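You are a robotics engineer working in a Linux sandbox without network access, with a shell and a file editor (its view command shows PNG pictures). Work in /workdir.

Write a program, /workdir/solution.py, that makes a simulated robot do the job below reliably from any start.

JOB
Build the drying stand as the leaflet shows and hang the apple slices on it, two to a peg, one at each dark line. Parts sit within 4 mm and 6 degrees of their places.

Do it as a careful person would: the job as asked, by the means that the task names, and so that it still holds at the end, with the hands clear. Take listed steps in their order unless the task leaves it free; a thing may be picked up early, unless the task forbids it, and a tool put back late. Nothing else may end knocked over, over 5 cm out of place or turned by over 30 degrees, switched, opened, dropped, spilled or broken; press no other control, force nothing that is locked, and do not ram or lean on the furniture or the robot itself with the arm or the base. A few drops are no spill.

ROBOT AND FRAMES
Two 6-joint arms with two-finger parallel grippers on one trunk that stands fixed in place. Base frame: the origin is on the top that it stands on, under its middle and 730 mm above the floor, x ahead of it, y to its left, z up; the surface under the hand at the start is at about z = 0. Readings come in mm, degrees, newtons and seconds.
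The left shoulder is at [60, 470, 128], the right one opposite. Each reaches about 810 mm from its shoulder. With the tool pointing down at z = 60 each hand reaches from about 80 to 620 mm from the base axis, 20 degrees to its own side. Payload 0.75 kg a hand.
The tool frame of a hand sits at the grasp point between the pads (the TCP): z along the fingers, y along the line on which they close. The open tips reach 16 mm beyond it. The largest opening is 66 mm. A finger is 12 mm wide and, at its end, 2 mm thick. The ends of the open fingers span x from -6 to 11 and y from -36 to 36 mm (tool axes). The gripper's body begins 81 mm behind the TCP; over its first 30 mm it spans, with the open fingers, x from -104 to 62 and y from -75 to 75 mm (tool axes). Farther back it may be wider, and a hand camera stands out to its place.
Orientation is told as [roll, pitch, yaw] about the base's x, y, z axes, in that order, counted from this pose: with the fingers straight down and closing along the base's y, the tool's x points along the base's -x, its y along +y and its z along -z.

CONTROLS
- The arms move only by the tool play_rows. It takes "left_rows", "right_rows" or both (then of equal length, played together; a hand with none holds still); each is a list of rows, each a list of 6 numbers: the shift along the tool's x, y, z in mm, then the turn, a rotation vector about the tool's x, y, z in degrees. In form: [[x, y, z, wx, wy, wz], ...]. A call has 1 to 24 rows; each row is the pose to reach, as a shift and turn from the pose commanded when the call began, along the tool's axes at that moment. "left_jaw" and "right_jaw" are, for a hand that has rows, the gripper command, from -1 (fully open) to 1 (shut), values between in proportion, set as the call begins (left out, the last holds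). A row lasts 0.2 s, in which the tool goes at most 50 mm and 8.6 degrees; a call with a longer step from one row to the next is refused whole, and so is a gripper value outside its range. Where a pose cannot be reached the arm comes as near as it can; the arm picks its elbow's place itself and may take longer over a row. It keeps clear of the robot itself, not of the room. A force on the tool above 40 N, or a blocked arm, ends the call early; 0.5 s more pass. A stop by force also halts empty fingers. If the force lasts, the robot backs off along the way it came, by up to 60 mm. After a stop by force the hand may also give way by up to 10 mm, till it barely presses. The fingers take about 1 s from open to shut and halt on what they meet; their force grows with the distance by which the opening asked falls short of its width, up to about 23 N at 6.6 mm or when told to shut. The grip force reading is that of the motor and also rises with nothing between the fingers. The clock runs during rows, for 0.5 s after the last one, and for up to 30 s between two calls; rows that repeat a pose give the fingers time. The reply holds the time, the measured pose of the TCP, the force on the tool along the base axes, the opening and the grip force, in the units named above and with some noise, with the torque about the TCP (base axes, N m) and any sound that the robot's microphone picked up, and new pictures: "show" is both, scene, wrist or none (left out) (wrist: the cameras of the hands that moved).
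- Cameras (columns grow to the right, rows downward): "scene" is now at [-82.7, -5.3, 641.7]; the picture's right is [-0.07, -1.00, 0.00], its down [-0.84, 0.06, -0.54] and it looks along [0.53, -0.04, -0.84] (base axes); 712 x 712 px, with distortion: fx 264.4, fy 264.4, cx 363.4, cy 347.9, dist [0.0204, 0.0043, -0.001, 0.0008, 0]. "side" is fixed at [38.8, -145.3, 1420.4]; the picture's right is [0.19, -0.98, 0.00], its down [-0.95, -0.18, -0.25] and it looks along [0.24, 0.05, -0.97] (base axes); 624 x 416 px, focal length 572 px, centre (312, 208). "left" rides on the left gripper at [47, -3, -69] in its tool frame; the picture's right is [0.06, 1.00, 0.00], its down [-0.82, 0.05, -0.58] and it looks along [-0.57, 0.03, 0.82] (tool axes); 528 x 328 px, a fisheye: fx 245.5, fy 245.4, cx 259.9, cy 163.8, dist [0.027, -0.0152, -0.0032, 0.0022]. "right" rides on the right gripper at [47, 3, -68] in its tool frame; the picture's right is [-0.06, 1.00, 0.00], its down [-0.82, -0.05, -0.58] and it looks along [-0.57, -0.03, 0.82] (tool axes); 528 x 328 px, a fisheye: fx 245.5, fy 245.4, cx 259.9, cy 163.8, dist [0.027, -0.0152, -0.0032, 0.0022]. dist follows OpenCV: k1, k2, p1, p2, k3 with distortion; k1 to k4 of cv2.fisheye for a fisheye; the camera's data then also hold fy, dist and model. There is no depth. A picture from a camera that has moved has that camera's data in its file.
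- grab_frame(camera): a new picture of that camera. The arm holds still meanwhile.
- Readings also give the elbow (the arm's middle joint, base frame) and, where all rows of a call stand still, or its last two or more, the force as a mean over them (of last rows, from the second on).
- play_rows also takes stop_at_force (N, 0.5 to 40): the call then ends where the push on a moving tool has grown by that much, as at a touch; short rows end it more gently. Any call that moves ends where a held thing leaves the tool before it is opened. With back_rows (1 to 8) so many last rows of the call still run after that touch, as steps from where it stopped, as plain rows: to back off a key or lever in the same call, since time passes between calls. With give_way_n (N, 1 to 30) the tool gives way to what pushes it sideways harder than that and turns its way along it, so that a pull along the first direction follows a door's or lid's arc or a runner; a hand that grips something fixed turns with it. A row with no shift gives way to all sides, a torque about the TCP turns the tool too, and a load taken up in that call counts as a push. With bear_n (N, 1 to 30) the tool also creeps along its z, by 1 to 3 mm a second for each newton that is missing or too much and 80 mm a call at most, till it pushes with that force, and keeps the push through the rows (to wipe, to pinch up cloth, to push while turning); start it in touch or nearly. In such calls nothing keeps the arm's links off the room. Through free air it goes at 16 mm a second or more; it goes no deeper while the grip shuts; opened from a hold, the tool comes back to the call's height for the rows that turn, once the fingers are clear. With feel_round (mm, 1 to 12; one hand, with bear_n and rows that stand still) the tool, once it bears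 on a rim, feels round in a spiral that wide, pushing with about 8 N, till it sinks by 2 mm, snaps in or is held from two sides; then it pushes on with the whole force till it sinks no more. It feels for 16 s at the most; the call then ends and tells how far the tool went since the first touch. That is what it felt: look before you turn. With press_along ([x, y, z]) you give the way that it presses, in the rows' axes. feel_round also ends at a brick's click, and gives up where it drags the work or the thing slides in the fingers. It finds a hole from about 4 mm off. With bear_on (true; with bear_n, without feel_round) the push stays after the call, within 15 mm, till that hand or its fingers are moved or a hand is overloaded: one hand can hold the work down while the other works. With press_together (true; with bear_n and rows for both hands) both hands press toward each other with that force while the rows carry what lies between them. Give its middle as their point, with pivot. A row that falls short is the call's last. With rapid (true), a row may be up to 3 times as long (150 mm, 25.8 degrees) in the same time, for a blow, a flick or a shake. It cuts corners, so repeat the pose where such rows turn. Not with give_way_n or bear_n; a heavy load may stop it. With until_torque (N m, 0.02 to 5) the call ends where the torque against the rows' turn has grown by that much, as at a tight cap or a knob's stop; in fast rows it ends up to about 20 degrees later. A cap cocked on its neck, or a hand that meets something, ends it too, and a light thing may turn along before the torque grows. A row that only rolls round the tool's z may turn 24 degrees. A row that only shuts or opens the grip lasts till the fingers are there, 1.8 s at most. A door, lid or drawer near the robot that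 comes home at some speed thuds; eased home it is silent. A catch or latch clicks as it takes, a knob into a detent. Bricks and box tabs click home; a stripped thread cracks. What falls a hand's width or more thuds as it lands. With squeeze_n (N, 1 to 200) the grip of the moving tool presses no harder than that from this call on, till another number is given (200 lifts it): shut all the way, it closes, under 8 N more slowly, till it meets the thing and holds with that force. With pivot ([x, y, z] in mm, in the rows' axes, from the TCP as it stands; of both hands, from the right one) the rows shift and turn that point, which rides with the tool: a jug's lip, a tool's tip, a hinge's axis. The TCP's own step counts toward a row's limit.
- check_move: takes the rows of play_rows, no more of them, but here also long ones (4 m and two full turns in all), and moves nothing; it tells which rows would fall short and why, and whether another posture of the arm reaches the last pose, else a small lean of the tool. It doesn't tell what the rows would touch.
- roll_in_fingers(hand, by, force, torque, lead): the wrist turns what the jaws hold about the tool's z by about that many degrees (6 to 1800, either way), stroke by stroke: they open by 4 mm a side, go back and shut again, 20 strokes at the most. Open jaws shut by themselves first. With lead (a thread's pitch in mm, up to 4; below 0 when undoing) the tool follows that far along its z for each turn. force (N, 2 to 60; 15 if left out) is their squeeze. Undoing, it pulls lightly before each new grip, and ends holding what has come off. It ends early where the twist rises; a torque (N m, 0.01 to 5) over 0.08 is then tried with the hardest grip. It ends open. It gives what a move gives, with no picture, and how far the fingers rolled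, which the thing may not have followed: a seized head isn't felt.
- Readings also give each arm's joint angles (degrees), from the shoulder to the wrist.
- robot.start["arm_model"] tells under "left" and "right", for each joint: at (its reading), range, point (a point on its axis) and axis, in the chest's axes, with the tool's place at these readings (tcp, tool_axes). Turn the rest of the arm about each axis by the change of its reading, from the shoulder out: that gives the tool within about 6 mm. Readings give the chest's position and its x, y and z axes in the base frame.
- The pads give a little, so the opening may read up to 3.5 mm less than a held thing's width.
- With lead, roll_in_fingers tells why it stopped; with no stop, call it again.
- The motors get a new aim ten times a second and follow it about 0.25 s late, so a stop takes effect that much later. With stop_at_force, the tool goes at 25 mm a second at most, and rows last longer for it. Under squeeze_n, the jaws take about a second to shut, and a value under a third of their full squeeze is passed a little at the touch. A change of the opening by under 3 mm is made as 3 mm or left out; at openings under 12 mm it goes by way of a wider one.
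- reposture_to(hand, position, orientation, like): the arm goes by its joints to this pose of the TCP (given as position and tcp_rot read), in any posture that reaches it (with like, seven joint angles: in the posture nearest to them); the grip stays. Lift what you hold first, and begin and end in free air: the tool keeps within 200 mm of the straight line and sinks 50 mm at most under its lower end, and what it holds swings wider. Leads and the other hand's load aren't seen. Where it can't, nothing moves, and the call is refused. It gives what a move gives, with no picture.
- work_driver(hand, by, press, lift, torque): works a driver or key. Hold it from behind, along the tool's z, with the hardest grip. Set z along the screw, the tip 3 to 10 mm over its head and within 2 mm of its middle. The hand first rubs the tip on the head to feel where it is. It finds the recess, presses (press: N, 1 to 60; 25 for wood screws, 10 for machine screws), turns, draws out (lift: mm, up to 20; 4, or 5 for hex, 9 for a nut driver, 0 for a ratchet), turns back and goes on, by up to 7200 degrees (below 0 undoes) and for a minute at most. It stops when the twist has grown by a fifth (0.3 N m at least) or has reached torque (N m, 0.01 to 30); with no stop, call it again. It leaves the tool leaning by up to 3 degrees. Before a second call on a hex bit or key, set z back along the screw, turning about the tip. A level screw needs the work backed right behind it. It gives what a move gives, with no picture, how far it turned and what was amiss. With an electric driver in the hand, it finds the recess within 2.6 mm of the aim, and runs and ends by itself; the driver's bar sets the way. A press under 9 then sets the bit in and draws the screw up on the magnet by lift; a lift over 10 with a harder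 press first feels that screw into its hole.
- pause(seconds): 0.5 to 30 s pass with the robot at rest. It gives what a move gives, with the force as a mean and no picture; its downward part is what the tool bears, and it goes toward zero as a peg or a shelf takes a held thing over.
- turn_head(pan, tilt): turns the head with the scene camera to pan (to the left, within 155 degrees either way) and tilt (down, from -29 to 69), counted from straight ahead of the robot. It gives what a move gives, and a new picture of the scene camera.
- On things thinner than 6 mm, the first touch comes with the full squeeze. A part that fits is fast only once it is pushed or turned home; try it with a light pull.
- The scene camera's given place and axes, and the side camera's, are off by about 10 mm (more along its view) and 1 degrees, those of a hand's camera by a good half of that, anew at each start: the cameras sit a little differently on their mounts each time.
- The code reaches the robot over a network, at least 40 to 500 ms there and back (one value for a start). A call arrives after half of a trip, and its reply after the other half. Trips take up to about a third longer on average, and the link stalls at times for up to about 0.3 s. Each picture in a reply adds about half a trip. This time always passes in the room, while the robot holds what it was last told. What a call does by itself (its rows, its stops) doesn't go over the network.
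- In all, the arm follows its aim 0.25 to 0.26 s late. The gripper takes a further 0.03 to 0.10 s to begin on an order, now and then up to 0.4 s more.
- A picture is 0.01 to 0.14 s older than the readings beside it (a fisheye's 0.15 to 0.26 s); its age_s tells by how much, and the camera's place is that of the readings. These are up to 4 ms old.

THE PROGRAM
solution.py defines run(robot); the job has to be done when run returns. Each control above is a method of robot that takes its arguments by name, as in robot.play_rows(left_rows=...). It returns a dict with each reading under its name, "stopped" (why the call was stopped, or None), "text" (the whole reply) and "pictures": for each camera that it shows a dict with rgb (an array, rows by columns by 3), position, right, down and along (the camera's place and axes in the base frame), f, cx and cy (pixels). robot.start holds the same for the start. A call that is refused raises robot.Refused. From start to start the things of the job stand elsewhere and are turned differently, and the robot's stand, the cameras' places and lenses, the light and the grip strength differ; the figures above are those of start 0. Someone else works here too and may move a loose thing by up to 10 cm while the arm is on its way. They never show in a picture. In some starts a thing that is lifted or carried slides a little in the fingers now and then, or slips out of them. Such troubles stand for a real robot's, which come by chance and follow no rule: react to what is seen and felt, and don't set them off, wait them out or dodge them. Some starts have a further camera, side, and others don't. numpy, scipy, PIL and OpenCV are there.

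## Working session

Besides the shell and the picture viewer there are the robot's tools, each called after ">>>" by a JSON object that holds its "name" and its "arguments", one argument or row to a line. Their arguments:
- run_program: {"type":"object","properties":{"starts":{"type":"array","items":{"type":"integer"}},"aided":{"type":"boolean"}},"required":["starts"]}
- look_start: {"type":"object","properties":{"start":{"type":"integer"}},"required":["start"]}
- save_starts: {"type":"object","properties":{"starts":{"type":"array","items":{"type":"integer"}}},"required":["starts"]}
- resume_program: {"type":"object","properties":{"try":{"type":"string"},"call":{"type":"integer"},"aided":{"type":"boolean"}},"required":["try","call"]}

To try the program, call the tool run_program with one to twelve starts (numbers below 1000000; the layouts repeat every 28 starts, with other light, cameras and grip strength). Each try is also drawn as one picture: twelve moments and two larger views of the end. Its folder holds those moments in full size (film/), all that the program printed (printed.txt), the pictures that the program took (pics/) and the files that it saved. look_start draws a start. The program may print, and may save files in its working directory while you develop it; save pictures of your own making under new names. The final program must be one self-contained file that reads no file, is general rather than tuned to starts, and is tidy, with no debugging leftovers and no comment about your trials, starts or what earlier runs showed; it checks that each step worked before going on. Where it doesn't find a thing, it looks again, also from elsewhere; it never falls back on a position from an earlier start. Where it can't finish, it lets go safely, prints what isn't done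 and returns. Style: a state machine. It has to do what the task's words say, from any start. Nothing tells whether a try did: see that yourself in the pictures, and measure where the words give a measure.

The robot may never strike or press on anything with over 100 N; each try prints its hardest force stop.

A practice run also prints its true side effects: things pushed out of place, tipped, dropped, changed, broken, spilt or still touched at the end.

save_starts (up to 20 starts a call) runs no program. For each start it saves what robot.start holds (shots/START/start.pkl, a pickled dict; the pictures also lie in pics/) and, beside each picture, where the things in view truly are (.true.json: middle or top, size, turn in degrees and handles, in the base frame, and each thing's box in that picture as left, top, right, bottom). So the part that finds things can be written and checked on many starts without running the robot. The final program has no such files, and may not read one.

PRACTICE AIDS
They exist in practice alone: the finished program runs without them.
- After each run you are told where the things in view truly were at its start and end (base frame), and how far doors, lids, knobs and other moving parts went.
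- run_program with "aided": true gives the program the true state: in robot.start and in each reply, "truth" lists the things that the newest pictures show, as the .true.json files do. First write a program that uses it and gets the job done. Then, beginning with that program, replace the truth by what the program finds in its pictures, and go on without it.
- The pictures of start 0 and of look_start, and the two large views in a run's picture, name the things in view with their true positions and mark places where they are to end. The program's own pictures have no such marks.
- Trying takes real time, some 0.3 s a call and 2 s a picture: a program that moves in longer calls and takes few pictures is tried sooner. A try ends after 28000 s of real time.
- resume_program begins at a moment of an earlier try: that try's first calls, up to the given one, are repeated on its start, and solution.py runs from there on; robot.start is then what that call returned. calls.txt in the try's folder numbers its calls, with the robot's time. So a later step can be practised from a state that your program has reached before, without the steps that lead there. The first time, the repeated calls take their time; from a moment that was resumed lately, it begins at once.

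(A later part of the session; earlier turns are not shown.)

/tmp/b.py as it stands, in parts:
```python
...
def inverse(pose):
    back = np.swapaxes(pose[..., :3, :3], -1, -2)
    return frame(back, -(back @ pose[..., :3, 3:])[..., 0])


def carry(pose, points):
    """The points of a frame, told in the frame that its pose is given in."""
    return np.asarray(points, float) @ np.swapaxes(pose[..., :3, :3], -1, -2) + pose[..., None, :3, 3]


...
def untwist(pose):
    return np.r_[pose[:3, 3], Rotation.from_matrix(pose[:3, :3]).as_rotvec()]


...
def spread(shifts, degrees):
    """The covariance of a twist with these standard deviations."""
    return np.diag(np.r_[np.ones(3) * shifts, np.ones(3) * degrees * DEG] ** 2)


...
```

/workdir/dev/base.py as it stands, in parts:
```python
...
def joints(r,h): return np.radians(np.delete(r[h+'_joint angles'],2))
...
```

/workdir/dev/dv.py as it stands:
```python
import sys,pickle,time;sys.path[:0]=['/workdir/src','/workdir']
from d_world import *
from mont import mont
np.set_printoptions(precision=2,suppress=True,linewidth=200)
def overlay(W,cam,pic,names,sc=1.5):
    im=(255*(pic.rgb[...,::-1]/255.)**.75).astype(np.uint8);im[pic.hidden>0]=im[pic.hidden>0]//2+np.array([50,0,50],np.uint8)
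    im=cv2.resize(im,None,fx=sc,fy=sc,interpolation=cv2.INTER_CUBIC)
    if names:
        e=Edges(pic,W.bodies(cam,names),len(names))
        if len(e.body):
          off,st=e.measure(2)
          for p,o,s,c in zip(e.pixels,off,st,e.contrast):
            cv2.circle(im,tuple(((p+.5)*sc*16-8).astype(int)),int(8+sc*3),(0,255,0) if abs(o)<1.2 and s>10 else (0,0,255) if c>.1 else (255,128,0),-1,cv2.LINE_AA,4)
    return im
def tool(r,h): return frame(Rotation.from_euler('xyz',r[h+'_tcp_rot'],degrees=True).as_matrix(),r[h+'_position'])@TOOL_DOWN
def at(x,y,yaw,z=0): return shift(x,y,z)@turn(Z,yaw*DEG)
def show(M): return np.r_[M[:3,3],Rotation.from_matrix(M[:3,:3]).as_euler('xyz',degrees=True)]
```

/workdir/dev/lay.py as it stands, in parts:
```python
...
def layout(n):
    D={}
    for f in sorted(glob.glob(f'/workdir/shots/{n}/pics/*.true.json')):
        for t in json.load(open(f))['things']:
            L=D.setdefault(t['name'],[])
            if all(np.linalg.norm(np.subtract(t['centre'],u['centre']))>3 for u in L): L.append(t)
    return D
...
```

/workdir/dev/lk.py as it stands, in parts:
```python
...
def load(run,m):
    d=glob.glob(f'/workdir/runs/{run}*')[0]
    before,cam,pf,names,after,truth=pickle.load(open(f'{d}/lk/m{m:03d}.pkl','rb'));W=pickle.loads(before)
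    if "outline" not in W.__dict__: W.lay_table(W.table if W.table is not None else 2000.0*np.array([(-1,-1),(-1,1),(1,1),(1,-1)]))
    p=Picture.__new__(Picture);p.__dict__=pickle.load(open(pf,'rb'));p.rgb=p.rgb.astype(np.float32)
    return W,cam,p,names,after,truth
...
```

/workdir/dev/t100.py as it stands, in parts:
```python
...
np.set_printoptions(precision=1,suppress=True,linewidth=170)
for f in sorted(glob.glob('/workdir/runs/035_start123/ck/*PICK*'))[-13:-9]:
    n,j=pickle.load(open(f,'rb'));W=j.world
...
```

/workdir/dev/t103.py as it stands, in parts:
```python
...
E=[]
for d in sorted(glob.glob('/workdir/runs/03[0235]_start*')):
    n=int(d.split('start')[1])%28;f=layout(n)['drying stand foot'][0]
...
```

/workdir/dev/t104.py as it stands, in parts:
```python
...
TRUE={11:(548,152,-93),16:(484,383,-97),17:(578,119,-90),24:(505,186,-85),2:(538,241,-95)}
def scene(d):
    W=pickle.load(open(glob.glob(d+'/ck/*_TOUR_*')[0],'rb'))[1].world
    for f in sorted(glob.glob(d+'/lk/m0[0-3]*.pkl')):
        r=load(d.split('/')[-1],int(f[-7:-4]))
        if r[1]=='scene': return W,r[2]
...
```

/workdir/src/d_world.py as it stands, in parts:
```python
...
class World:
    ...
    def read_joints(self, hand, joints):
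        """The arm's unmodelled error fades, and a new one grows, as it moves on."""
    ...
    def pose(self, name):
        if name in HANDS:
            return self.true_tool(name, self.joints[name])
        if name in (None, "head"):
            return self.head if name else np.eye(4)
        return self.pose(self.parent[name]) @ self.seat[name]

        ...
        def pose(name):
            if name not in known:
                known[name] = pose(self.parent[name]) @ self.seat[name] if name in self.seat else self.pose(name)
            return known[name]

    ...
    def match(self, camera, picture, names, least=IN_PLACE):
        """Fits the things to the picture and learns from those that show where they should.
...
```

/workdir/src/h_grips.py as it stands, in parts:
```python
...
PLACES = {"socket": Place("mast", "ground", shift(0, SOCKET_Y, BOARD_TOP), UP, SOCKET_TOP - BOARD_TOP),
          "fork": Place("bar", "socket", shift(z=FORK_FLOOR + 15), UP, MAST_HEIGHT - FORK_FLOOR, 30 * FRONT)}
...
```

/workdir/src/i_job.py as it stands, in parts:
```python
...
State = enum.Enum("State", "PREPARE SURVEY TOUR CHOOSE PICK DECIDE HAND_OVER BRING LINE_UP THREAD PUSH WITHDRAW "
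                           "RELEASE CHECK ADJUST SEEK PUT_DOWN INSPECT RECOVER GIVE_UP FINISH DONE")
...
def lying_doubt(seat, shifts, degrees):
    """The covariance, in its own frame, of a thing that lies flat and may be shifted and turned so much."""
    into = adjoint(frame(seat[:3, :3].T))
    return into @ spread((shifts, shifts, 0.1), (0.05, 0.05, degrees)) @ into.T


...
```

```bash
cd /workdir; cat dev/t101.py; echo -----; cat dev/t104.py; echo -----; cat dev/dry.py; echo ----; cat dev/hook.py; grep -n -i leaflet src/b_shapes.py
```

```text
import sys,glob,pickle,json
sys.path[:0]=['/workdir/src','/workdir/dev']
from i_job import *
np.set_printoptions(precision=1,suppress=True,linewidth=170)
for f in glob.glob('/workdir/shots/11/pics/*.true.json')+glob.glob('/workdir/shots/39/pics/*.true.json'):
    t=json.load(open(f))
    for x in (t if isinstance(t,list) else t.get('things',[])):
        if 'leaflet' in str(x.get('name')): print(f[-24:],{k:v for k,v in x.items() if k!='box'})
n,j=pickle.load(open(sorted(glob.glob('/workdir/runs/035_start123/ck/0400*PICK*'))[0],'rb'));W=j.world
pl=j.place;base=W.pose(j.base);name='slice4'
for gi in (1,3,0,2):
  g=GRIPS['slice'][gi]
  for slant in (0,-20,20,-30,30):
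    poses=np.stack([base@way_in(pl,SYMMETRIES['slice'],slant,o) for o in (0,pl.depth,pl.depth+STAND_OFF,-8)],1)
    tools=poses@g.pose;tools=np.concatenate([tools[:,:1]@shift(z=np.array([-25,-60])),tools],1)
    sp=Space(W,'right',g.opening,[name],other_arm=False);q=solve('right',tools);cl=sp.clearance(q);lw=leeway(q).min(1)
    k=np.argmax(np.where(lw>0,cl.min(1),-99));
    B=sp.bodies;names=[n for n in W.things() if n!=name]+['trunk'];w=[]
    for b,nm in zip(B,names):
        sp.bodies=[b];c=sp.clearance(q[k]).min()
        if c<6:w.append((nm,round(c,1)))
    print(gi,slant,'copy',k,'leeway %.0f'%lw[k],cl[k],w,'toolz',tools[k,2,:3,2].round(2))
-----
from lk import *
from i_job import *
from lay import layout
TRUE={11:(548,152,-93),16:(484,383,-97),17:(578,119,-90),24:(505,186,-85),2:(538,241,-95)}
def scene(d):
    W=pickle.load(open(glob.glob(d+'/ck/*_TOUR_*')[0],'rb'))[1].world
    for f in sorted(glob.glob(d+'/lk/m0[0-3]*.pkl')):
        r=load(d.split('/')[-1],int(f[-7:-4]))
        if r[1]=='scene': return W,r[2]
if __name__=='__main__':
  ims=[]
  for run in ('035_start123','035_start128','035_start129','033_start108','033_start114'):
    d='/workdir/runs/'+run;W,p=scene(d);n=int(run.split('start')[1])%28;f=layout(n)['drying stand foot'][0]
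    F=at(*f['centre'][:2],f['yaw']);L=at(*TRUE[n])
    def err(): return (carry(inverse(L)@W.pose('leaflet'),[(210,0,0)])[0]-(210,0,0))[:2].round()
    a=overlay(W,'scene',p,['leaflet'],2)[300:800,250:800];e0=err()
    s=W.choose('scene',p,'leaflet',None,[W.seat['leaflet']],lying_doubt(W.seat['leaflet'],20,3))
    print(run,e0,err(),s,'foot err',(W.pose('foot')-F)[:2,3].round())
    ims+=[a,overlay(W,'scene',p,['leaflet'],2)[300:800,250:800]]
  mont(ims[:8],'/workdir/v/a.png',4,0.7)
-----
from dv import *
from h_grips import *
from lay import layout
import os
def lay_world(n):
    f=f'/workdir/dev/cache{n}.pkl'
    if not os.path.exists(f):
        D=layout(n);s=pickle.load(open(f'/workdir/shots/{n}/start.pkl','rb'));p=Picture(s['pictures']['scene']);S=Search(p,p.pose);o=S.table_outline();S.keep_to(o)
        P={k:at(*D[v][0]['centre'][:2],D[v][0]['yaw'],15*(k=='bar')) for k,v in dict(foot='drying stand foot',mast='forked mast',bar='cross bar').items()}
        P['leaflet']=S.leaflet()
        for k in('foot','leaflet','mast','bar'): S.blank(SHAPES[kind_of(k)],P[k])
        for k,v,c in(('rest','peg rest','drying peg'),('rack','slice rack','cored apple slice')):
            if v in D: P[k]=at(*D[v][0]['centre'][:2],D[v][0]['yaw'])
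            else:
                M=S.find(SHAPES[k],np.eye(4))[0][1];y=D[c][0]['yaw'] if c in D else None
                C=np.array([t['centre'] for t in D.get(c,[])]);P[k]=M
                a=min((show(M)[5]+q for q in((0,180,-180) if k=='rest' else range(-270,360,90))),key=lambda a:abs(a+90));P[k]=at(*M[:2,3],a)
        pickle.dump((P,np.sort(o[:,0])[2:].mean()),open(f,'wb'))
    P,wall=pickle.load(open(f,'rb'));W=World();W.wall=wall;W.lay_table(np.array([(-100,-700),(wall,-700),(wall,700),(-100,700.)]));C=spread(1,1)
    for k,M in P.items(): W.put(k,None,M,C)
    for i,x in enumerate(REST_SLOTS): W.put(f'peg{i}','rest',shift(x,55,27.4),C)
    for i,(x,y) in enumerate(RACK_SLOTS): W.put(f'slice{i}','rack',shift(x,y,38),C)
    for h in HANDS: W.read_joints(h,solve(h,shift(300,SHOULDER[h][1],320)@TOOL_DOWN));W.opening[h]=66;W.put(h+' camera',h,shift(float(os.environ.get('CX',47)),0,-68),C)
    return W
if __name__=='__main__':
  for n in map(int,sys.argv[1:]) if sys.argv[1:] else range(28):
    W=lay_world(n);filled={'ground':'foot'};out=[];t=time.time()
    for i,k in enumerate(working_order(W.pose('foot'))):
            p=PLACES[k];names=[m for m in W.things() if kind_of(m)==p.kind and m not in filled.values()]
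            names.sort(key=lambda m:np.linalg.norm(W.pose(m)[:3,3]-SHOULDER['right']))
            m=names[0];pl=plan_picking(W,m,p,W.pose(filled[p.on]),collections.Counter())
            pp=plan_putting(W,pl.hand,m,pl.grip,p,W.pose(filled[p.on]),collections.Counter())
            out.append('%s%s%s%.0f'%(pl.hand[0].upper(),'>'*(pp.hand!=pl.hand),'/'*(pp.slant!=0),pl.cost));W.put(m,filled[p.on],p.seat,spread(1,1));filled[k]=m
            if i%4==1: out.append('|')
    print('%2d'%n,show(W.pose('foot'))[[0,1,5]].round(),'%.0f'%W.wall,*out,'%.0fs'%(time.time()-t))
----
"""development wrapper: checkpoints, look dumps, terse log"""
import sys,os,glob,pickle,time,traceback
sys.path[:0]=['/workdir/src','/workdir/dev','/workdir']
import numpy as np, i_job as J
from dv import overlay,show
import cv2
class Rec:
    def __init__(s,r): s.r=r;s.start=r.start;s.Refused=r.Refused;s.n=0;s.log=[];s.clock=r.start['clock'];s.truth=None
    def __getattr__(s,name):
        f=getattr(s.r,name)
        def g(**k):
            r=f(**k);s.n+=1;s.clock=r.get('clock',s.clock)
            if r.get('truth'): s.truth=r['truth']
            s.log.append((s.n,name,k,{a:b for a,b in r.items() if a not in('pictures','arm_model')}));return r
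        return g
F=None
def P(*a): print(*a,file=F);F.flush()
def run(robot,stop=None,dump=True,tweak=None):
    global F
    F=open('log.txt','w');rec=Rec(robot);job=None;os.makedirs('ck',exist_ok=True);os.makedirs('lk',exist_ok=True)
    if robot.start['clock']>0.05:
        for f in sorted(glob.glob('/workdir/runs/*/ck/*.pkl'),key=os.path.getmtime,reverse=True):
            if abs(float(f.split('_')[-1][:-4])-robot.start['clock'])<0.06:
                rec.n,job=pickle.load(open(f,'rb'))
                if np.allclose(job.body.reply['right_position'],robot.start.get('right_position',job.body.reply['right_position']),atol=1): break
                job=None
        if job is None: print('no checkpoint',robot.start['clock']);return
        job.body.robot=rec;P('resumed',f)
    else: job=J.Job(rec)
    m0=J.World.match;cnt=[0]
    def match(W,cam,pic,names,*a,**k):
        before=pickle.dumps(W) if dump else None;t=time.time()
        sup=m0(W,cam,pic,names,*a,**k);cnt[0]+=1
        P('   m%d c%d %s'%(cnt[0],rec.n,cam[0]),' '.join('%s:%.2f'%(n.replace('slice','s').replace('peg','p'),v) for n,v in sup.items()))
        if dump and (not a or dump>1):
            if not hasattr(pic,'file'):
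                pic.file=os.path.abspath('lk/p%03d.pkl'%cnt[0]);d=dict(pic.__dict__,blurred={},rgb=pic.rgb.astype(np.uint8));pickle.dump(d,open(pic.file,'wb'))
            pickle.dump((before,cam,pic.file,names,{k:v for k,v in zip('p s e'.split(),W.state()[:3])},rec.truth),open('lk/m%03d.pkl'%cnt[0],'wb'))
        return sup
    J.World.match=match;J.print=P
    l0=J.Drive.learn
    def learn(d,b,a,mv):
        e=J.untwist(J.inverse(J.forward(d.hand,d.aim))@J.forward(d.hand,a))
        P('      c%d %s moved %.1f miss %.2f mm %.2f deg'%(rec.n,d.hand[0],J.gap(J.forward(d.hand,b),J.forward(d.hand,a))[0],np.linalg.norm(e[:3]),np.linalg.norm(e[3:])/J.DEG),((a-d.aim)/J.DEG).round(2),d.way.astype(int));l0(d,b,a,mv)
    J.Drive.learn=learn
    def offset(j): return J.untwist(J.inverse(j.world.pose(j.base)@j.place.seat)@j.world.pose(j.part)@J.inverse(j.plan.copy)@J.shift(*J.TIPS[j.place.kind]))/np.repeat([1,J.DEG],3)-np.r_[J.TIPS[j.place.kind],0,0,0]
    g0=J.Job.gauge
    def gauge(j):
        r=g0(j);P('    ',offset(j).round(1),j.body.reply[j.hand+'_wrist_force']);return r
    J.Job.gauge=gauge
    l1=J.Job.locate
    def locate(j,h):
        r=l1(j,h);P('seated' if r>=J.IN_PLACE else 'unseen',(J.untwist(J.inverse(j.place.seat)@j.world.seat[j.part])/np.repeat([1,J.DEG],3)).round(1));return r
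    J.Job.locate=locate
    if tweak: tweak(job)
    t0=time.time()
    try:
        while job.state!=J.State.DONE:
            job.body.robot=None;job.picture=None;job.body.reply={k:v for k,v in job.body.reply.items() if k!='pictures' or job.state==J.State.PREPARE}
            pickle.dump((rec.n,job),open('ck/%04d_%s_%.1f.pkl'%(rec.n,job.state.name,rec.clock),'wb'));job.body.robot=rec
            P('== c%d t%.0f real%.0f %s %s %s %s'%(rec.n,rec.clock,time.time()-t0,job.state.name,job.part,job.goal,job.hand))
            if stop and stop(job): break
            if job.state in(J.State.PUSH,J.State.THREAD): P('push',offset(job).round(1))
            job.step()
    except Exception: P(traceback.format_exc());print(traceback.format_exc()[-400:])
    pickle.dump(rec.log,open('calls.pkl','wb'))
    P('undone',job.undone());print('undone',job.undone(),'end',job.state.name,len(job.filled)-1,'calls',rec.n,'real %.0f'%(time.time()-t0))
250:def leaflet_shape():
263:          "slice": slice_shape(), "rest": rest_shape(), "rack": rack_shape(), "leaflet": leaflet_shape()}
```

```bash
cd /workdir; sed -n 245,263p src/b_shapes.py; cd dev; python t101.py 2>&1 | tail -30; cat lay.py; cat ../runs/035_start123/log.txt | grep -v '^   ' | tail -40
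```

```text
        for side in (-1, 1):
            shape.box((x - 32.5, x + 32.5), (y + side * 5, y + side * 8), (0, 24))
    return shape.finish()


def leaflet_shape():
    """A tent whose ridge runs along x."""
    shape = Shape(WHITE)
    for level in range(10):
        half = 96.5 * (1 - level / 10)
        shape.box((-210, 210), (-half, half), (26.5 * level, 26.5 * (level + 1)))
    shape.rectangle((-210, 210), (-96.5, 96.5), 0)
    for x, y in itertools.product((-210, 210), (-96.5, 96.5)):
        shape.line((x, y, 0), (x, 0, 265))
    return shape.finish()


SHAPES = {"foot": foot_shape(), "mast": mast_shape(), "bar": bar_shape(), "peg": peg_shape(),
          "slice": slice_shape(), "rest": rest_shape(), "rack": rack_shape(), "leaflet": leaflet_shape()}
/pics/000_side.true.json {'name': 'leaflet', 'centre': [548.0, 152.0, 133.0], 'size': [420.0, 193.0, 265.0], 'yaw': -93.0, 'tilt': 0, 'foot_top_z': [0.0, 265.0]}
pics/000_scene.true.json {'name': 'leaflet', 'centre': [548.0, 152.0, 133.0], 'size': [420.0, 193.0, 265.0], 'yaw': -93.0, 'tilt': 0, 'foot_top_z': [0.0, 265.0]}
pics/000_right.true.json {'name': 'leaflet', 'centre': [548.0, 152.0, 133.0], 'size': [420.0, 193.0, 265.0], 'yaw': -93.0, 'tilt': 0, 'foot_top_z': [0.0, 265.0]}
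/pics/000_left.true.json {'name': 'leaflet', 'centre': [548.0, 152.0, 133.0], 'size': [420.0, 193.0, 265.0], 'yaw': -93.0, 'tilt': 0, 'foot_top_z': [0.0, 265.0]}
1 0 copy 27 leeway 22 [ 26.1  40.    8.8  -9.6 -15.6   8.1] [('leaflet', np.float64(-15.6))] toolz [ 0.7 -0.1 -0.7]
1 -20 copy 2 leeway 15 [13.9 28.9 -5.   3.3 -4.8 -3.4] [('leaflet', np.float64(-5.0)), ('peg3', np.float64(3.3))] toolz [ 0.5 -0.1 -0.9]
1 20 copy 27 leeway 23 [26.1 40.   8.8  3.3 -2.3  8.1] [('leaflet', np.float64(-2.3)), ('peg3', np.float64(3.3))] toolz [ 0.7 -0.1 -0.7]
1 -30 copy 2 leeway 15 [13.9 28.9 -5.   0.   4.7 -3.4] [('leaflet', np.float64(-5.0)), ('peg3', np.float64(0.0))] toolz [ 0.5 -0.1 -0.9]
1 30 copy 27 leeway 11 [26.1 40.   8.8  0.  -2.8  8.1] [('slice6', np.float64(-2.8)), ('peg3', np.float64(0.0)), ('bar', np.float64(5.1))] toolz [ 0.7 -0.1 -0.7]
3 0 copy 28 leeway 32 [ -9.   -1.   -4.   -1.3 -13.1  -4.3] [('leaflet', np.float64(-13.1)), ('slice1', np.float64(-9.0)), ('slice6', np.float64(-2.1))] toolz [ 0.9 -0.1 -0.5]
3 -20 copy 2 leeway 14 [16.5 31.2 -1.2  7.  -3.7  0.1] [('leaflet', np.float64(-3.7))] toolz [ 0.5 -0.1 -0.9]
3 20 copy 27 leeway 23 [27.2 40.  12.8  7.  -0.  10.3] [('leaflet', np.float64(-0.0))] toolz [ 0.7 -0.1 -0.7]
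3 -30 copy 2 leeway 14 [16.5 31.2 -1.2  3.5  6.5  0.1] [('leaflet', np.float64(-1.2)), ('peg3', np.float64(3.5))] toolz [ 0.5 -0.1 -0.9]
3 30 copy 27 leeway 11 [27.2 40.  12.8  2.8 -1.  10.3] [('slice6', np.float64(-1.0)), ('peg3', np.float64(3.5))] toolz [ 0.7 -0.1 -0.7]
0 0 copy 4 leeway 4 [ 19.5  33.8  -0.8 -13.3 -15.9   0.4] [('leaflet', np.float64(-15.9))] toolz [ 0.5 -0.1 -0.9]
0 -20 copy 4 leeway 19 [19.5 33.8 -0.8  1.5 -9.2  0.4] [('leaflet', np.float64(-9.2)), ('peg3', np.float64(1.5))] toolz [ 0.5 -0.1 -0.9]
0 20 copy 25 leeway 26 [25.5 39.9  6.7  1.5 -5.8  6.7] [('leaflet', np.float64(-5.8)), ('slice6', np.float64(5.6)), ('peg3', np.float64(1.5))] toolz [ 0.7 -0.1 -0.7]
0 -30 copy 4 leeway 6 [19.5 33.8 -0.8 -1.4  1.9  0.4] [('leaflet', np.float64(-0.8)), ('peg3', np.float64(-1.4))] toolz [ 0.5 -0.1 -0.9]
0 30 copy 24 leeway 11 [ 4.3 25.3 -9.6 -1.4 -7.6 -8.3] [('leaflet', np.float64(-9.6)), ('peg3', np.float64(-1.4))] toolz [ 0.5 -0.1 -0.9]
2 0 copy 30 leeway 31 [-15.3 -12.8 -11.8  -6.1 -14.9 -12.4] [('leaflet', np.float64(-14.9)), ('slice1', np.float64(-15.3)), ('slice6', np.float64(-7.5)), ('peg1', np.float64(4.8)), ('peg2', np.float64(-6.1)), ('mast', np.float64(2.3))] toolz [ 0.9 -0.1 -0.5]
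2 -20 copy 0 leeway 11 [ 4.3 23.1 -9.6 -8.7 -9.6 -8.3] [('leaflet', np.float64(-9.6)), ('peg3', np.float64(2.0))] toolz [ 0.5 -0.1 -0.9]
2 20 copy 29 leeway 26 [15.3 30.8  7.2  2.  -3.2  0.4] [('leaflet', np.float64(-3.2)), ('slice6', np.float64(0.4)), ('peg3', np.float64(2.0))] toolz [ 0.7 -0.1 -0.7]
2 -30 copy 0 leeway 11 [ 4.3 23.1 -9.6 -1.1 -7.6 -8.3] [('leaflet', np.float64(-9.6)), ('peg3', np.float64(-1.1))] toolz [ 0.5 -0.1 -0.9]
2 30 copy 29 leeway 18 [15.3 30.8  7.2 -1.1  4.7  0.4] [('leaflet', np.float64(5.8)), ('slice6', np.float64(0.4)), ('peg3', np.float64(-1.1))] toolz [ 0.7 -0.1 -0.7]
import json,glob,numpy as np
def layout(n):
    D={}
    for f in sorted(glob.glob(f'/workdir/shots/{n}/pics/*.true.json')):
        for t in json.load(open(f))['things']:
            L=D.setdefault(t['name'],[])
            if all(np.linalg.norm(np.subtract(t['centre'],u['centre']))>3 for u in L): L.append(t)
    return D
if __name__=='__main__':
  for n in range(28):
    D=layout(n);f=D['drying stand foot'][0];a=np.radians(f['yaw']);R=np.array([[np.cos(a),-np.sin(a)],[np.sin(a),np.cos(a)]])
    far=[np.linalg.norm(f['centre'][:2]+R@[x,-80]-[60,-470]) for x in(-125,-45,45,125)];far2=[np.linalg.norm(f['centre'][:2]+R@[x,30]-[60,-470]) for x in(-125,125)]
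    s=lambda k:' '.join('%4d,%4d,%4d'%(*t['centre'][:2],t['yaw']) for t in D.get(k,[])[:1]).ljust(14)
    print('%2d'%n,'F',s('drying stand foot'),'M',s('forked mast'),'B',s('cross bar'),'rest',s('peg rest'),'rack',s([k for k in D if 'rack' in k or 'slice r' in k or 'holder' in k][0]) if any('rack' in k for k in D) else '', 'L',*[s(k) for k in D if 'leaf' in k or 'instr' in k],np.round(far),np.round(far2))
  print(D.keys())
Trouble in PICK: no hand can bring a slice to the outer line of peg 1
== c447 t936 real1076 RECOVER slice4 outer line of peg 1 None
== c452 t948 real1084 SURVEY slice4 outer line of peg 1 None
== c453 t948 real1087 CHOOSE slice4 outer line of peg 1 None
== c453 t948 real1087 SEEK slice4 outer line of peg 1 None
== c456 t957 real1099 CHOOSE slice4 outer line of peg 1 None
== c456 t957 real1099 PICK slice4 outer line of peg 1 None
Trouble in PICK: no hand can bring a slice to the outer line of peg 1
== c456 t957 real1100 RECOVER slice4 outer line of peg 1 None
== c461 t969 real1108 SURVEY slice4 outer line of peg 1 None
== c462 t969 real1110 CHOOSE slice4 outer line of peg 1 None
== c462 t969 real1110 SEEK slice4 outer line of peg 1 None
== c465 t976 real1120 CHOOSE slice4 outer line of peg 1 None
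== c465 t976 real1120 PICK slice4 outer line of peg 1 None
Trouble in PICK: no hand can bring a slice to the outer line of peg 1
== c465 t976 real1121 RECOVER slice4 outer line of peg 1 None
== c470 t988 real1129 SURVEY slice4 outer line of peg 1 None
== c471 t988 real1132 CHOOSE slice4 outer line of peg 1 None
== c471 t988 real1132 SEEK slice4 outer line of peg 1 None
== c474 t996 real1144 CHOOSE slice4 outer line of peg 1 None
== c474 t996 real1144 PICK slice4 outer line of peg 1 None
Trouble in PICK: no hand can bring a slice to the outer line of peg 1
== c474 t996 real1144 RECOVER slice4 outer line of peg 1 None
== c479 t1009 real1153 SURVEY slice4 outer line of peg 1 None
== c480 t1009 real1155 CHOOSE slice4 outer line of peg 1 None
== c480 t1009 real1155 SEEK slice4 outer line of peg 1 None
== c483 t1016 real1165 CHOOSE slice4 outer line of peg 1 None
== c483 t1016 real1165 PICK slice4 outer line of peg 1 None
Trouble in PICK: no hand can bring a slice to the outer line of peg 1
== c483 t1016 real1165 RECOVER slice4 outer line of peg 1 None
== c488 t1026 real1173 SURVEY slice4 outer line of peg 1 None
== c489 t1026 real1175 CHOOSE slice4 outer line of peg 1 None
== c489 t1026 real1175 SEEK slice4 outer line of peg 1 None
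== c492 t1035 real1186 CHOOSE slice4 outer line of peg 1 None
== c492 t1035 real1186 PICK slice4 outer line of peg 1 None
Trouble in PICK: no hand can bring a slice to the outer line of peg 1
== c492 t1035 real1187 RECOVER slice4 outer line of peg 1 None
== c492 t1035 real1187 GIVE_UP slice4 outer line of peg 1 None
== c492 t1035 real1187 FINISH slice4 outer line of peg 1 None
undone ['inner line of peg 1', 'outer line of peg 1', 'outer line of peg 4', 'outer line of peg 2']
```

```bash
cd /workdir; ls runs/035_start123/film | head -20; python - <<'E'
import json,glob
for n in (11,24,26,0,15):
    for f in glob.glob(f'/workdir/shots/{n}/pics/*scene*.true.json'):
        t=json.load(open(f))
        for x in (t if isinstance(t,list) else t.get('things',[])):
            if 'leaflet' in str(x.get('name')) or 'foot' in str(x.get('name')): print(n,{k:v for k,v in x.items() if k!='box'})
E
```

```text
00_0s.png
01_43s.png
02_124s.png
03_222s.png
04_345s.png
05_542s.png
06_831s.png
07_866s.png
08_908s.png
09_949s.png
10_1010s.png
11_1041s.png
11 {'name': 'drying stand foot', 'centre': [423.0, -174.0, 29.0], 'size': [320.0, 170.0, 58.0], 'yaw': 179.0, 'tilt': 0, 'foot_top_z': [0.0, 58.0]}
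24 {'name': 'drying stand foot', 'centre': [429.0, -169.0, 29.0], 'size': [320.0, 170.0, 58.0], 'yaw': 174.0, 'tilt': 0, 'foot_top_z': [0.0, 58.0]}
26 {'name': 'drying stand foot', 'centre': [558.0, -209.0, 29.0], 'size': [320.0, 170.0, 58.0], 'yaw': -163.0, 'tilt': 0, 'foot_top_z': [0.0, 58.0]}
0 {'name': 'drying stand foot', 'centre': [497.0, -120.0, 29.0], 'size': [320.0, 170.0, 58.0], 'yaw': 180.0, 'tilt': 0, 'foot_top_z': [0.0, 58.0]}
15 {'name': 'drying stand foot', 'centre': [552.0, -181.0, 29.0], 'size': [320.0, 170.0, 58.0], 'yaw': -173.0, 'tilt': 0, 'foot_top_z': [0.0, 58.0]}
```

```bash
cd /workdir; grep -n -A70 'PICK.*inner line of peg 1' runs/035_start123/log.txt | grep -v 'moved' | cut -c1-200 | head -70; grep -n 'inner line of peg 1' runs/035_start123/log.txt | tail; ls runs/035_start123; tail -30 runs/035_start123/printed.txt
```

```text
379:== c272 t582 real626 PICK slice3 inner line of peg 1 None
381-   m182 c275 r rack:0.95 s0:0.91 s1:0.92 s2:0.88 s4:0.95 s5:0.89 s6:1.00 s7:0.95
383-   m183 c277 r rack:0.91 s0:0.89 s1:0.88 s2:0.95 s4:1.00 s5:0.96 s6:1.00 s7:0.99
387-   m184 c284 r s2:1.00
388-== c284 t605 real651 DECIDE slice2 inner line of peg 1 right
389-== c284 t605 real651 BRING slice2 inner line of peg 1 right
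391-   m185 c287 r foot:1.00 bar:0.91 p3:0.98
392-   m186 c287 r s2:0.98
393-== c287 t616 real665 LINE_UP slice2 inner line of peg 1 right
395-   m187 c289 r foot:1.00 bar:0.87 p3:0.97
396-   m188 c289 r s2:0.98
397-   m189 c292 r foot:1.00 bar:0.89 p3:0.98
398-   m190 c292 r s2:0.99
399-== c293 t624 real675 THREAD slice2 inner line of peg 1 right
400-push [ -0.2 -82.9   6.8 -13.9   0.3  14.4]
402-   m191 c295 r foot:1.00 bar:0.78 p3:0.97
403-   m192 c295 r s2:0.98
404-     [ -2.1 -67.3   5.7 -12.4  -0.2  11.6] [6.1, 6.5, -0.4]
406-   m193 c297 r bar:0.96 p3:0.98
408-== c298 t634 real688 RELEASE slice2 inner line of peg 1 right
411-   m194 c303 r bar:0.90 p3:0.98 s2:0.97
412-seated [ 0.5 -0.6 -0.4 -0.1  0.  -0.8]
413-== c303 t642 real702 CHOOSE slice2 inner line of peg 1 None
414-== c303 t642 real702 PICK slice2 inner line of peg 4 None
416-   m195 c307 r rack:0.72 s0:0.94 s1:0.85 s4:0.94 s5:0.90 s6:0.97 s7:1.00
418-   m196 c309 r rack:0.40 s0:0.95 s1:0.93 s4:0.95 s5:0.99 s6:0.97 s7:0.99
422-   m197 c316 r s7:0.99
423-== c316 t667 real730 DECIDE slice7 inner line of peg 4 right
424-== c316 t667 real730 BRING slice7 inner line of peg 4 right
426-   m198 c319 r foot:0.90 mast:0.95 bar:0.93 p0:0.95 s3:0.80
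427-   m199 c319 r s7:0.94
428-== c319 t676 real743 LINE_UP slice7 inner line of peg 4 right
430-   m200 c321 r foot:0.86 mast:0.97 bar:0.86 p0:0.95 p2:1.00 p3:1.00
431-   m201 c321 r s7:0.94
432-   m202 c324 r foot:0.90 bar:0.82 p0:0.95 p1:1.00 p2:1.00 p3:1.00
433-   m203 c324 r s7:0.96
434-== c325 t683 real753 THREAD slice7 inner line of peg 4 right
435-push [  0.9 -82.9   6.7  -0.   -0.1   0.2]
437-   m204 c327 r foot:0.90 bar:0.83 p0:0.94 p1:0.99 p2:1.00 p3:1.00
438-   m205 c327 r s7:0.97
439-     [  0.9 -69.2   4.9   0.1  -0.2   0. ] [2.9, 7.0, 1.2]
441-   m206 c329 r foot:1.00 bar:0.87 p0:0.97 s3:0.94 p2:0.98 p3:1.00 s2:0.89
443-== c330 t692 real766 RELEASE slice7 inner line of peg 4 right
446-   m207 c335 r foot:0.93 mast:0.92 bar:0.92 p0:0.94 s7:0.96 s3:0.92 p2:0.96 p3:0.97 s2:1.00
447-seated [ 0.6  0.1 -0.1  0.1  0.  -0.7]
448-== c335 t701 real779 CHOOSE slice7 inner line of peg 4 None
449-== c335 t701 real779 PICK slice7 inner line of peg 2 None
379:== c272 t582 real626 PICK slice3 inner line of peg 1 None
388:== c284 t605 real651 DECIDE slice2 inner line of peg 1 right
389:== c284 t605 real651 BRING slice2 inner line of peg 1 right
393:== c287 t616 real665 LINE_UP slice2 inner line of peg 1 right
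399:== c293 t624 real675 THREAD slice2 inner line of peg 1 right
408:== c298 t634 real688 RELEASE slice2 inner line of peg 1 right
413:== c303 t642 real702 CHOOSE slice2 inner line of peg 1 None
688:undone ['inner line of peg 1', 'outer line of peg 1', 'outer line of peg 4', 'outer line of peg 2']
calls.pkl
calls.txt
ck
film
film.png
lk
log.txt
pics
printed.txt
solution.py
undone ['inner line of peg 1', 'outer line of peg 1', 'outer line of peg 4', 'outer line of peg 2'] end DONE 11 calls 493 real 1191
```

View /workdir/runs/035_start123/film/11_1041s.png

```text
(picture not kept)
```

```bash
cd /workdir/dev; cat > t105.py <<'E'
import sys,glob,pickle
sys.path[:0]=['/workdir/src','/workdir/dev']
from i_job import *
np.set_printoptions(precision=1,suppress=True,linewidth=170)
for f in sorted(glob.glob('/workdir/runs/035_start123/ck/*')):
    n,j=pickle.load(open(f,'rb'))
    g='inner line of peg 1'
    if g in j.filled and j.state in(State.CHOOSE,State.FINISH):
        print(f.split('/')[-1],(untwist(inverse(PLACES[g].seat)@j.world.seat[j.filled[g]])/np.repeat([1,DEG],3)),j.unchecked, (j.world.pose('foot')[:2,3]))
E
python t105.py; grep -n '^   m.* s ' ../runs/035_start123/log.txt | tail -32 | cut -c1-170
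```

```text
0303_CHOOSE_642.2.pkl [ 0.5 -0.6 -0.4 -0.1  0.  -0.8] [] [ 420.8 -172.3]
0335_CHOOSE_700.6.pkl [ 0.8 -0.1 -0.7 -0.8 -0.  -2.5] [] [ 420.8 -171.9]
0368_CHOOSE_769.1.pkl [-0.   0.9  0.   0.4 -0.  -3.1] [] [ 421.6 -171.6]
0400_CHOOSE_827.4.pkl [ 0.1  0.8  0.1  0.3 -0.  -3.2] [] [ 420.9 -171.5]
0407_CHOOSE_842.5.pkl [ 0.2  1.8 -0.   3.4 -0.1 -4.1] [] [ 421.1 -172.1]
0411_CHOOSE_852.7.pkl [ 0.2  1.8 -0.   3.4 -0.1 -4.1] [] [ 421.4 -172. ]
0417_CHOOSE_864.8.pkl [ 0.1  1.8 -0.1  3.8 -0.1 -4.4] [] [ 421.4 -172.2]
0420_CHOOSE_873.7.pkl [ 0.1  1.8 -0.1  3.8 -0.1 -4.4] [] [ 421.5 -172.1]
0426_CHOOSE_886.1.pkl [ 0.1  1.9 -0.1  3.9 -0.1 -4.5] [] [ 421.5 -172.2]
0429_CHOOSE_894.8.pkl [ 0.   1.9 -0.1  3.9 -0.1 -4.6] [] [ 421.5 -172.2]
0435_CHOOSE_907.4.pkl [-0.   1.9 -0.2  4.1 -0.1 -4.8] [] [ 421.6 -172.3]
0438_CHOOSE_916.0.pkl [-0.   1.9 -0.2  4.1 -0.1 -4.8] [] [ 421.5 -172.3]
0444_CHOOSE_928.6.pkl [-0.1  1.9 -0.2  4.2 -0.1 -4.8] [] [ 421.6 -172.4]
0447_CHOOSE_936.4.pkl [-0.1  1.9 -0.2  4.2 -0.1 -4.8] [] [ 421.6 -172.4]
0453_CHOOSE_947.8.pkl [-0.1  1.9 -0.3  4.2 -0.1 -4.9] [] [ 421.7 -172.4]
0456_CHOOSE_956.8.pkl [-0.1  1.9 -0.3  4.2 -0.1 -4.9] [] [ 421.7 -172.4]
0462_CHOOSE_968.8.pkl [-0.1  1.9 -0.3  4.2 -0.1 -4.9] [] [ 421.7 -172.4]
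0465_CHOOSE_976.5.pkl [-0.1  1.9 -0.3  4.2 -0.1 -4.9] [] [ 421.6 -172.4]
0471_CHOOSE_987.6.pkl [-0.2  1.9 -0.4  4.4 -0.1 -5. ] [] [ 421.7 -172.5]
0474_CHOOSE_996.4.pkl [-0.2  1.9 -0.4  4.4 -0.1 -5.1] [] [ 421.6 -172.4]
0480_CHOOSE_1008.7.pkl [-0.2  1.9 -0.4  4.4 -0.1 -5.1] [] [ 421.6 -172.5]
0483_CHOOSE_1015.5.pkl [-0.2  1.9 -0.4  4.4 -0.1 -5.1] [] [ 420.8 -173.6]
0489_CHOOSE_1025.9.pkl [-0.3  1.9 -0.5  4.6 -0.1 -5.3] [] [ 421.5 -173.2]
0492_CHOOSE_1034.6.pkl [-0.3  1.9 -0.5  4.6 -0.1 -5.3] [] [ 421.4 -173.2]
0492_FINISH_1034.6.pkl [-0.3  1.9 -0.5  4.6 -0.1 -5.3] [] [ 421.4 -173.2]
20:   m16 c6 s foot:0.99
21:   m17 c6 s foot:0.81
525:   m234 c407 s foot:0.96 mast:0.74 bar:0.91 p0:0.67 s7:0.90 s1:0.67 s3:0.56 p2:0.81 s6:0.87 p3:0.90 s2:0.96
526:   m235 c407 s rack:0.96 s0:0.90 s4:0.88 s5:0.92
527:   m236 c407 s rest:0.90
540:   m240 c417 s foot:0.96 mast:0.75 bar:0.90 p0:0.62 s7:0.91 s1:0.69 s3:0.62 p2:0.84 s6:0.86 p3:0.89 s2:0.96
541:   m241 c417 s rack:0.96 s0:0.90 s4:0.86 s5:0.94
542:   m242 c417 s rest:0.89
557:   m248 c426 s foot:0.95 mast:0.74 bar:0.90 p0:0.64 s7:0.89 s1:0.73 s3:0.60 p2:0.84 s6:0.86 p3:0.93 s2:0.96
558:   m249 c426 s rack:0.96 s0:0.90 s4:0.89 s5:0.94
559:   m250 c426 s rest:0.89
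574:   m256 c435 s foot:0.95 mast:0.76 bar:0.90 p0:0.66 s7:0.89 s1:0.73 s3:0.62 p2:0.81 s6:0.86 p3:0.89 s2:0.96
575:   m257 c435 s rack:0.96 s0:0.88 s4:0.89 s5:0.92
576:   m258 c435 s rest:0.89
591:   m264 c444 s foot:0.95 mast:0.86 bar:0.90 p0:0.64 s7:0.90 s1:0.73 s3:0.58 p2:0.80 s6:0.87 p3:0.93 s2:0.91
592:   m265 c444 s rack:0.96 s0:0.92 s4:0.89 s5:0.93
593:   m266 c444 s rest:0.90
607:   m271 c453 s foot:0.95 mast:0.76 bar:0.90 p0:0.64 s7:0.90 s1:0.73 s3:0.67 p2:0.83 s6:0.90 p3:0.93 s2:0.91
608:   m272 c453 s rack:0.88 s0:0.95 s4:0.87 s5:0.91
609:   m273 c453 s rest:0.90
622:   m277 c462 s foot:0.97 mast:0.77 bar:0.90 p0:0.65 s7:0.90 s1:0.73 s3:0.70 p2:0.77 s6:0.87 p3:0.89 s2:0.91
623:   m278 c462 s rack:0.91 s0:0.93 s4:0.89 s5:0.92
624:   m279 c462 s rest:0.90
637:   m283 c471 s foot:0.95 mast:0.77 bar:0.90 p0:0.59 s7:0.90 s1:0.72 s3:0.70 p2:0.77 s6:0.87 p3:0.90 s2:0.96
638:   m284 c471 s rack:0.98 s0:0.91 s4:0.89 s5:0.92
639:   m285 c471 s rest:0.90
654:   m291 c480 s foot:0.97 mast:0.76 bar:0.90 p0:0.58 s7:0.90 s1:0.68 s3:0.70 p2:0.77 s6:0.88 p3:0.90 s2:0.96
655:   m292 c480 s rack:0.96 s0:0.94 s4:0.87 s5:0.92
656:   m293 c480 s rest:0.90
672:   m300 c489 s foot:0.97 mast:0.79 bar:0.89 p0:0.64 s7:0.90 s1:0.78 s3:0.64 p2:0.79 s6:0.86 p3:0.89 s2:0.91
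673:   m301 c489 s rack:0.93 s0:0.94 s4:0.87 s5:0.92
674:   m302 c489 s rest:0.91
```

```bash
cd /workdir/dev; cat > t106.py <<'E'
from lk import *
from i_job import *
from lay import layout
from t104 import scene,TRUE
import copy,multiprocessing
for n in range(28):
    D=layout(n)
    if 'leaflet' in D: TRUE[n]=(*D['leaflet'][0]['centre'][:2],D['leaflet'][0]['yaw'])
def one(d):
    n=int(d.split('start')[1])%28
    if n not in TRUE: return None
    W0,p=scene(d);f=layout(n)['drying stand foot'][0]
    F=at(*f['centre'][:2],f['yaw']);L=at(*TRUE[n])
    W=pickle.load(open(sorted(glob.glob(d+'/ck/*_CHOOSE_*'))[0],'rb'))[1].world
    def err(W): 
        e=(carry(inverse(L)@W.pose('leaflet'),[(210,0,0)])[0]-(210,0,0))[:2]-(L[:3,:3].T@(W.pose('foot')-F)[:3,3])[:2]*(W is not W0)
        return '%4.0f %4.0f'%tuple(e)
    def refine(W):
        for doubt in((20,3),(6,1)):
            W.put('leaflet',None,W.seat['leaflet'],lying_doubt(W.seat['leaflet'],*doubt));W.put('memory',None,W.pose('scene'),spread(1,0.2))
            s=W.match('memory',p,['leaflet'],0.4).get('leaflet',0)
        return s
    e0=err(W);s0=refine(W0);e1=err(W0);W.seat['leaflet']=W0.seat['leaflet']
    for h in HANDS: W.read_joints(h,W0.joints[h])
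    s1=refine(W)
    return '%s L%2d rough %s | survey %s %.2f | after tour %s %.2f'%(d[-12:],n,e0,e1,s0,err(W),s1)
if __name__=='__main__':
    print(sorted(TRUE))
    ds=sorted(glob.glob('/workdir/runs/03[0235]_start*'))
    with multiprocessing.Pool(4) as P:
        for r in P.imap(one,ds):
            if r: print(r)
E
nproc; time OMP_NUM_THREADS=1 python t106.py
```

```text
2
[2, 11, 16, 17, 24]
/030_start95 L11 rough   -3    1 | survey    1   -2 1.00 | after tour   -3    2 0.98
032_start100 L16 rough  -12    5 | survey  -10    0 0.92 | after tour   -0    3 0.92
032_start101 L17 rough  -17   12 | survey  -16   15 0.97 | after tour   -6    4 0.97
033_start108 L24 rough   -6   18 | survey  -11   14 0.96 | after tour   -5    2 0.96
033_start114 L 2 rough  -10   29 | survey    9    6 0.94 | after tour    4    4 0.90
035_start123 L11 rough    7    5 | survey    1  -10 1.00 | after tour   -5    1 1.00
035_start128 L16 rough  -37   11 | survey  -22    2 0.92 | after tour   -1    3 0.92
035_start129 L17 rough   -8    2 | survey  -11    6 0.86 | after tour   -6    5 0.89
real	0m1.879s
user	0m2.460s
sys	0m0.320s
```

```bash
cd /workdir/dev; cat lk.py; cat > t107.py <<'E'
from t106 import *
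def two(d):
    n=int(d.split('start')[1])%28
    if n not in TRUE: return None
    W0,p=scene(d);f=layout(n)['drying stand foot'][0]
    F=at(*f['centre'][:2],f['yaw']);L=at(*TRUE[n])
    cf=sorted(glob.glob(d+'/ck/*_CHOOSE_*'))[0];W1=pickle.load(open(cf,'rb'))[1].world
    def err(M): 
        e=(carry(inverse(L)@M,[(210,0,0)])[0]-(210,0,0))[:2]-(L[:3,:3].T@(W1.pose('foot')-F)[:3,3])[:2]
        return '%3.0f %3.0f'%tuple(e)
    def refine(W,eye,p,seat,doubts):
        for doubt in doubts:
            W.put('leaflet',None,seat,lying_doubt(seat,*doubt));W.put('memory',None,eye,spread(1,0.2))
            s=W.match('memory',p,['leaflet'],0.4).get('leaflet',0);seat=W.seat['leaflet']
        return s,seat
    s,seat=refine(W0,W1.pose('scene'),p,W0.seat['leaflet'],((20,3),(6,1)))
    out=[d[-12:],err(seat),'|'];seen=set()
    for ff in sorted(glob.glob(d+'/lk/m0[0-6]*.pkl')):
        r=pickle.load(open(ff,'rb'))
        if r[1]=='scene' or r[2] in seen or r[3][0] in HANDS: continue
        seen.add(r[2]);Wb,cam,pic=load(d.split('/')[-1],int(ff[-7:-4]))[:3]
        if len(seen)>7: break
        W=copy.deepcopy(W1)
        for h in HANDS: W.read_joints(h,Wb.joints[h]);W.opening[h]=Wb.opening[h]
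        W.put('leaflet',None,seat,lying_doubt(seat,6,1.5))
        s=W.match(cam,pic,['leaflet']).get('leaflet',-1)
        out.append('%s %.2f %s |'%(cam[0],s,err(W.seat['leaflet'])) if s>=0 else '- |')
    return ' '.join(out)
for d in sorted(glob.glob('/workdir/runs/03[0235]_start*')):
    r=two(d)
    if r: print(r)
E
python t107.py
```

```text
"""python lk.py RUN scale cols [crop=x0,y0,x1,y1] m1 m2r(raw) m3n(rematch) ..."""
from dv import *
import i_job,glob
def load(run,m):
    d=glob.glob(f'/workdir/runs/{run}*')[0]
    before,cam,pf,names,after,truth=pickle.load(open(f'{d}/lk/m{m:03d}.pkl','rb'));W=pickle.loads(before)
    if "outline" not in W.__dict__: W.lay_table(W.table if W.table is not None else 2000.0*np.array([(-1,-1),(-1,1),(1,1),(1,-1)]))
    p=Picture.__new__(Picture);p.__dict__=pickle.load(open(pf,'rb'));p.rgb=p.rgb.astype(np.float32)
    return W,cam,p,names,after,truth
if __name__=='__main__':
    run,sc,cols=sys.argv[1],float(sys.argv[2]),int(sys.argv[3]);ims=[];crop=None;lab=[]
    for a in sys.argv[4:]:
        if a.startswith('crop='): crop=[int(int(v)*sc) for v in a[5:].split(',')];continue
        W,cam,p,names,after,truth=load(run,int(a.rstrip('rnb')))
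        if a[-1]=='n': print(a,{k:round(v,2) for k,v in W.match(cam,p,names).items()})
        elif a[-1]!='b': W.parent,W.seat,W.error=after['p'],after['s'],after['e']
        if a[-1]=='r': p.hidden[:]=0
        im=overlay(W,cam,p,[] if a[-1]=='r' else [n for n in W.things() if n!='leaflet'],sc)
        ims.append(im[crop[1]:crop[3],crop[0]:crop[2]] if crop else im);lab.append(a)
    mont(ims,'/workdir/v/a.png',cols,1,labels=lab)
/030_start95  -3   2 | l 0.98  -3   1 | - | l 0.97  -2   1 | r 0.79  -4   0 | r 0.95  -2   0 | r 1.00  -3   2 | r 0.92  -2   0 |
032_start100   0   3 | l 1.00 -10   3 | - | l 0.98  -1   4 | - | r 0.82  -2   5 | - | r 0.88  -3   8 |
032_start101  -7   5 | l 0.97  -4   3 | l 0.82  -6   3 | l 0.93 -11   6 | - | r 1.00  -7   5 | r 1.00  -6   4 | r 0.88  -4   3 |
033_start108  -5   3 | l 0.98  -2   0 | - | l 0.98  -1   2 | r 0.95  -3   4 | r 0.90  -3   1 | r 1.00  -6   3 | r 0.94  -4   1 |
033_start114   4   4 | l 1.00   4   3 | - | l 1.00  -0   5 | r 0.93  -0   2 | r 0.86  -1   3 | r 1.00   4   5 | r 0.95  -2   4 |
035_start123  -6   2 | l 0.98 -16   2 | l 0.96  -1   1 | l 0.97  -2   1 | r 0.85  -3   1 | r 0.97  -3   0 | r 1.00  -6   2 | r 0.92  -3   0 |
035_start128  -1   3 | l 1.00  -1   2 | - | l 0.95  -2   2 | - | r 0.86  -3   1 | - | r 0.88  -3  14 |
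035_start129  -6   4 | l 0.97  -3   4 | - | l 1.00  -2   5 | - | r 0.98  -3   4 | r 1.00   1   6 | r 0.89  -4   4 |
```

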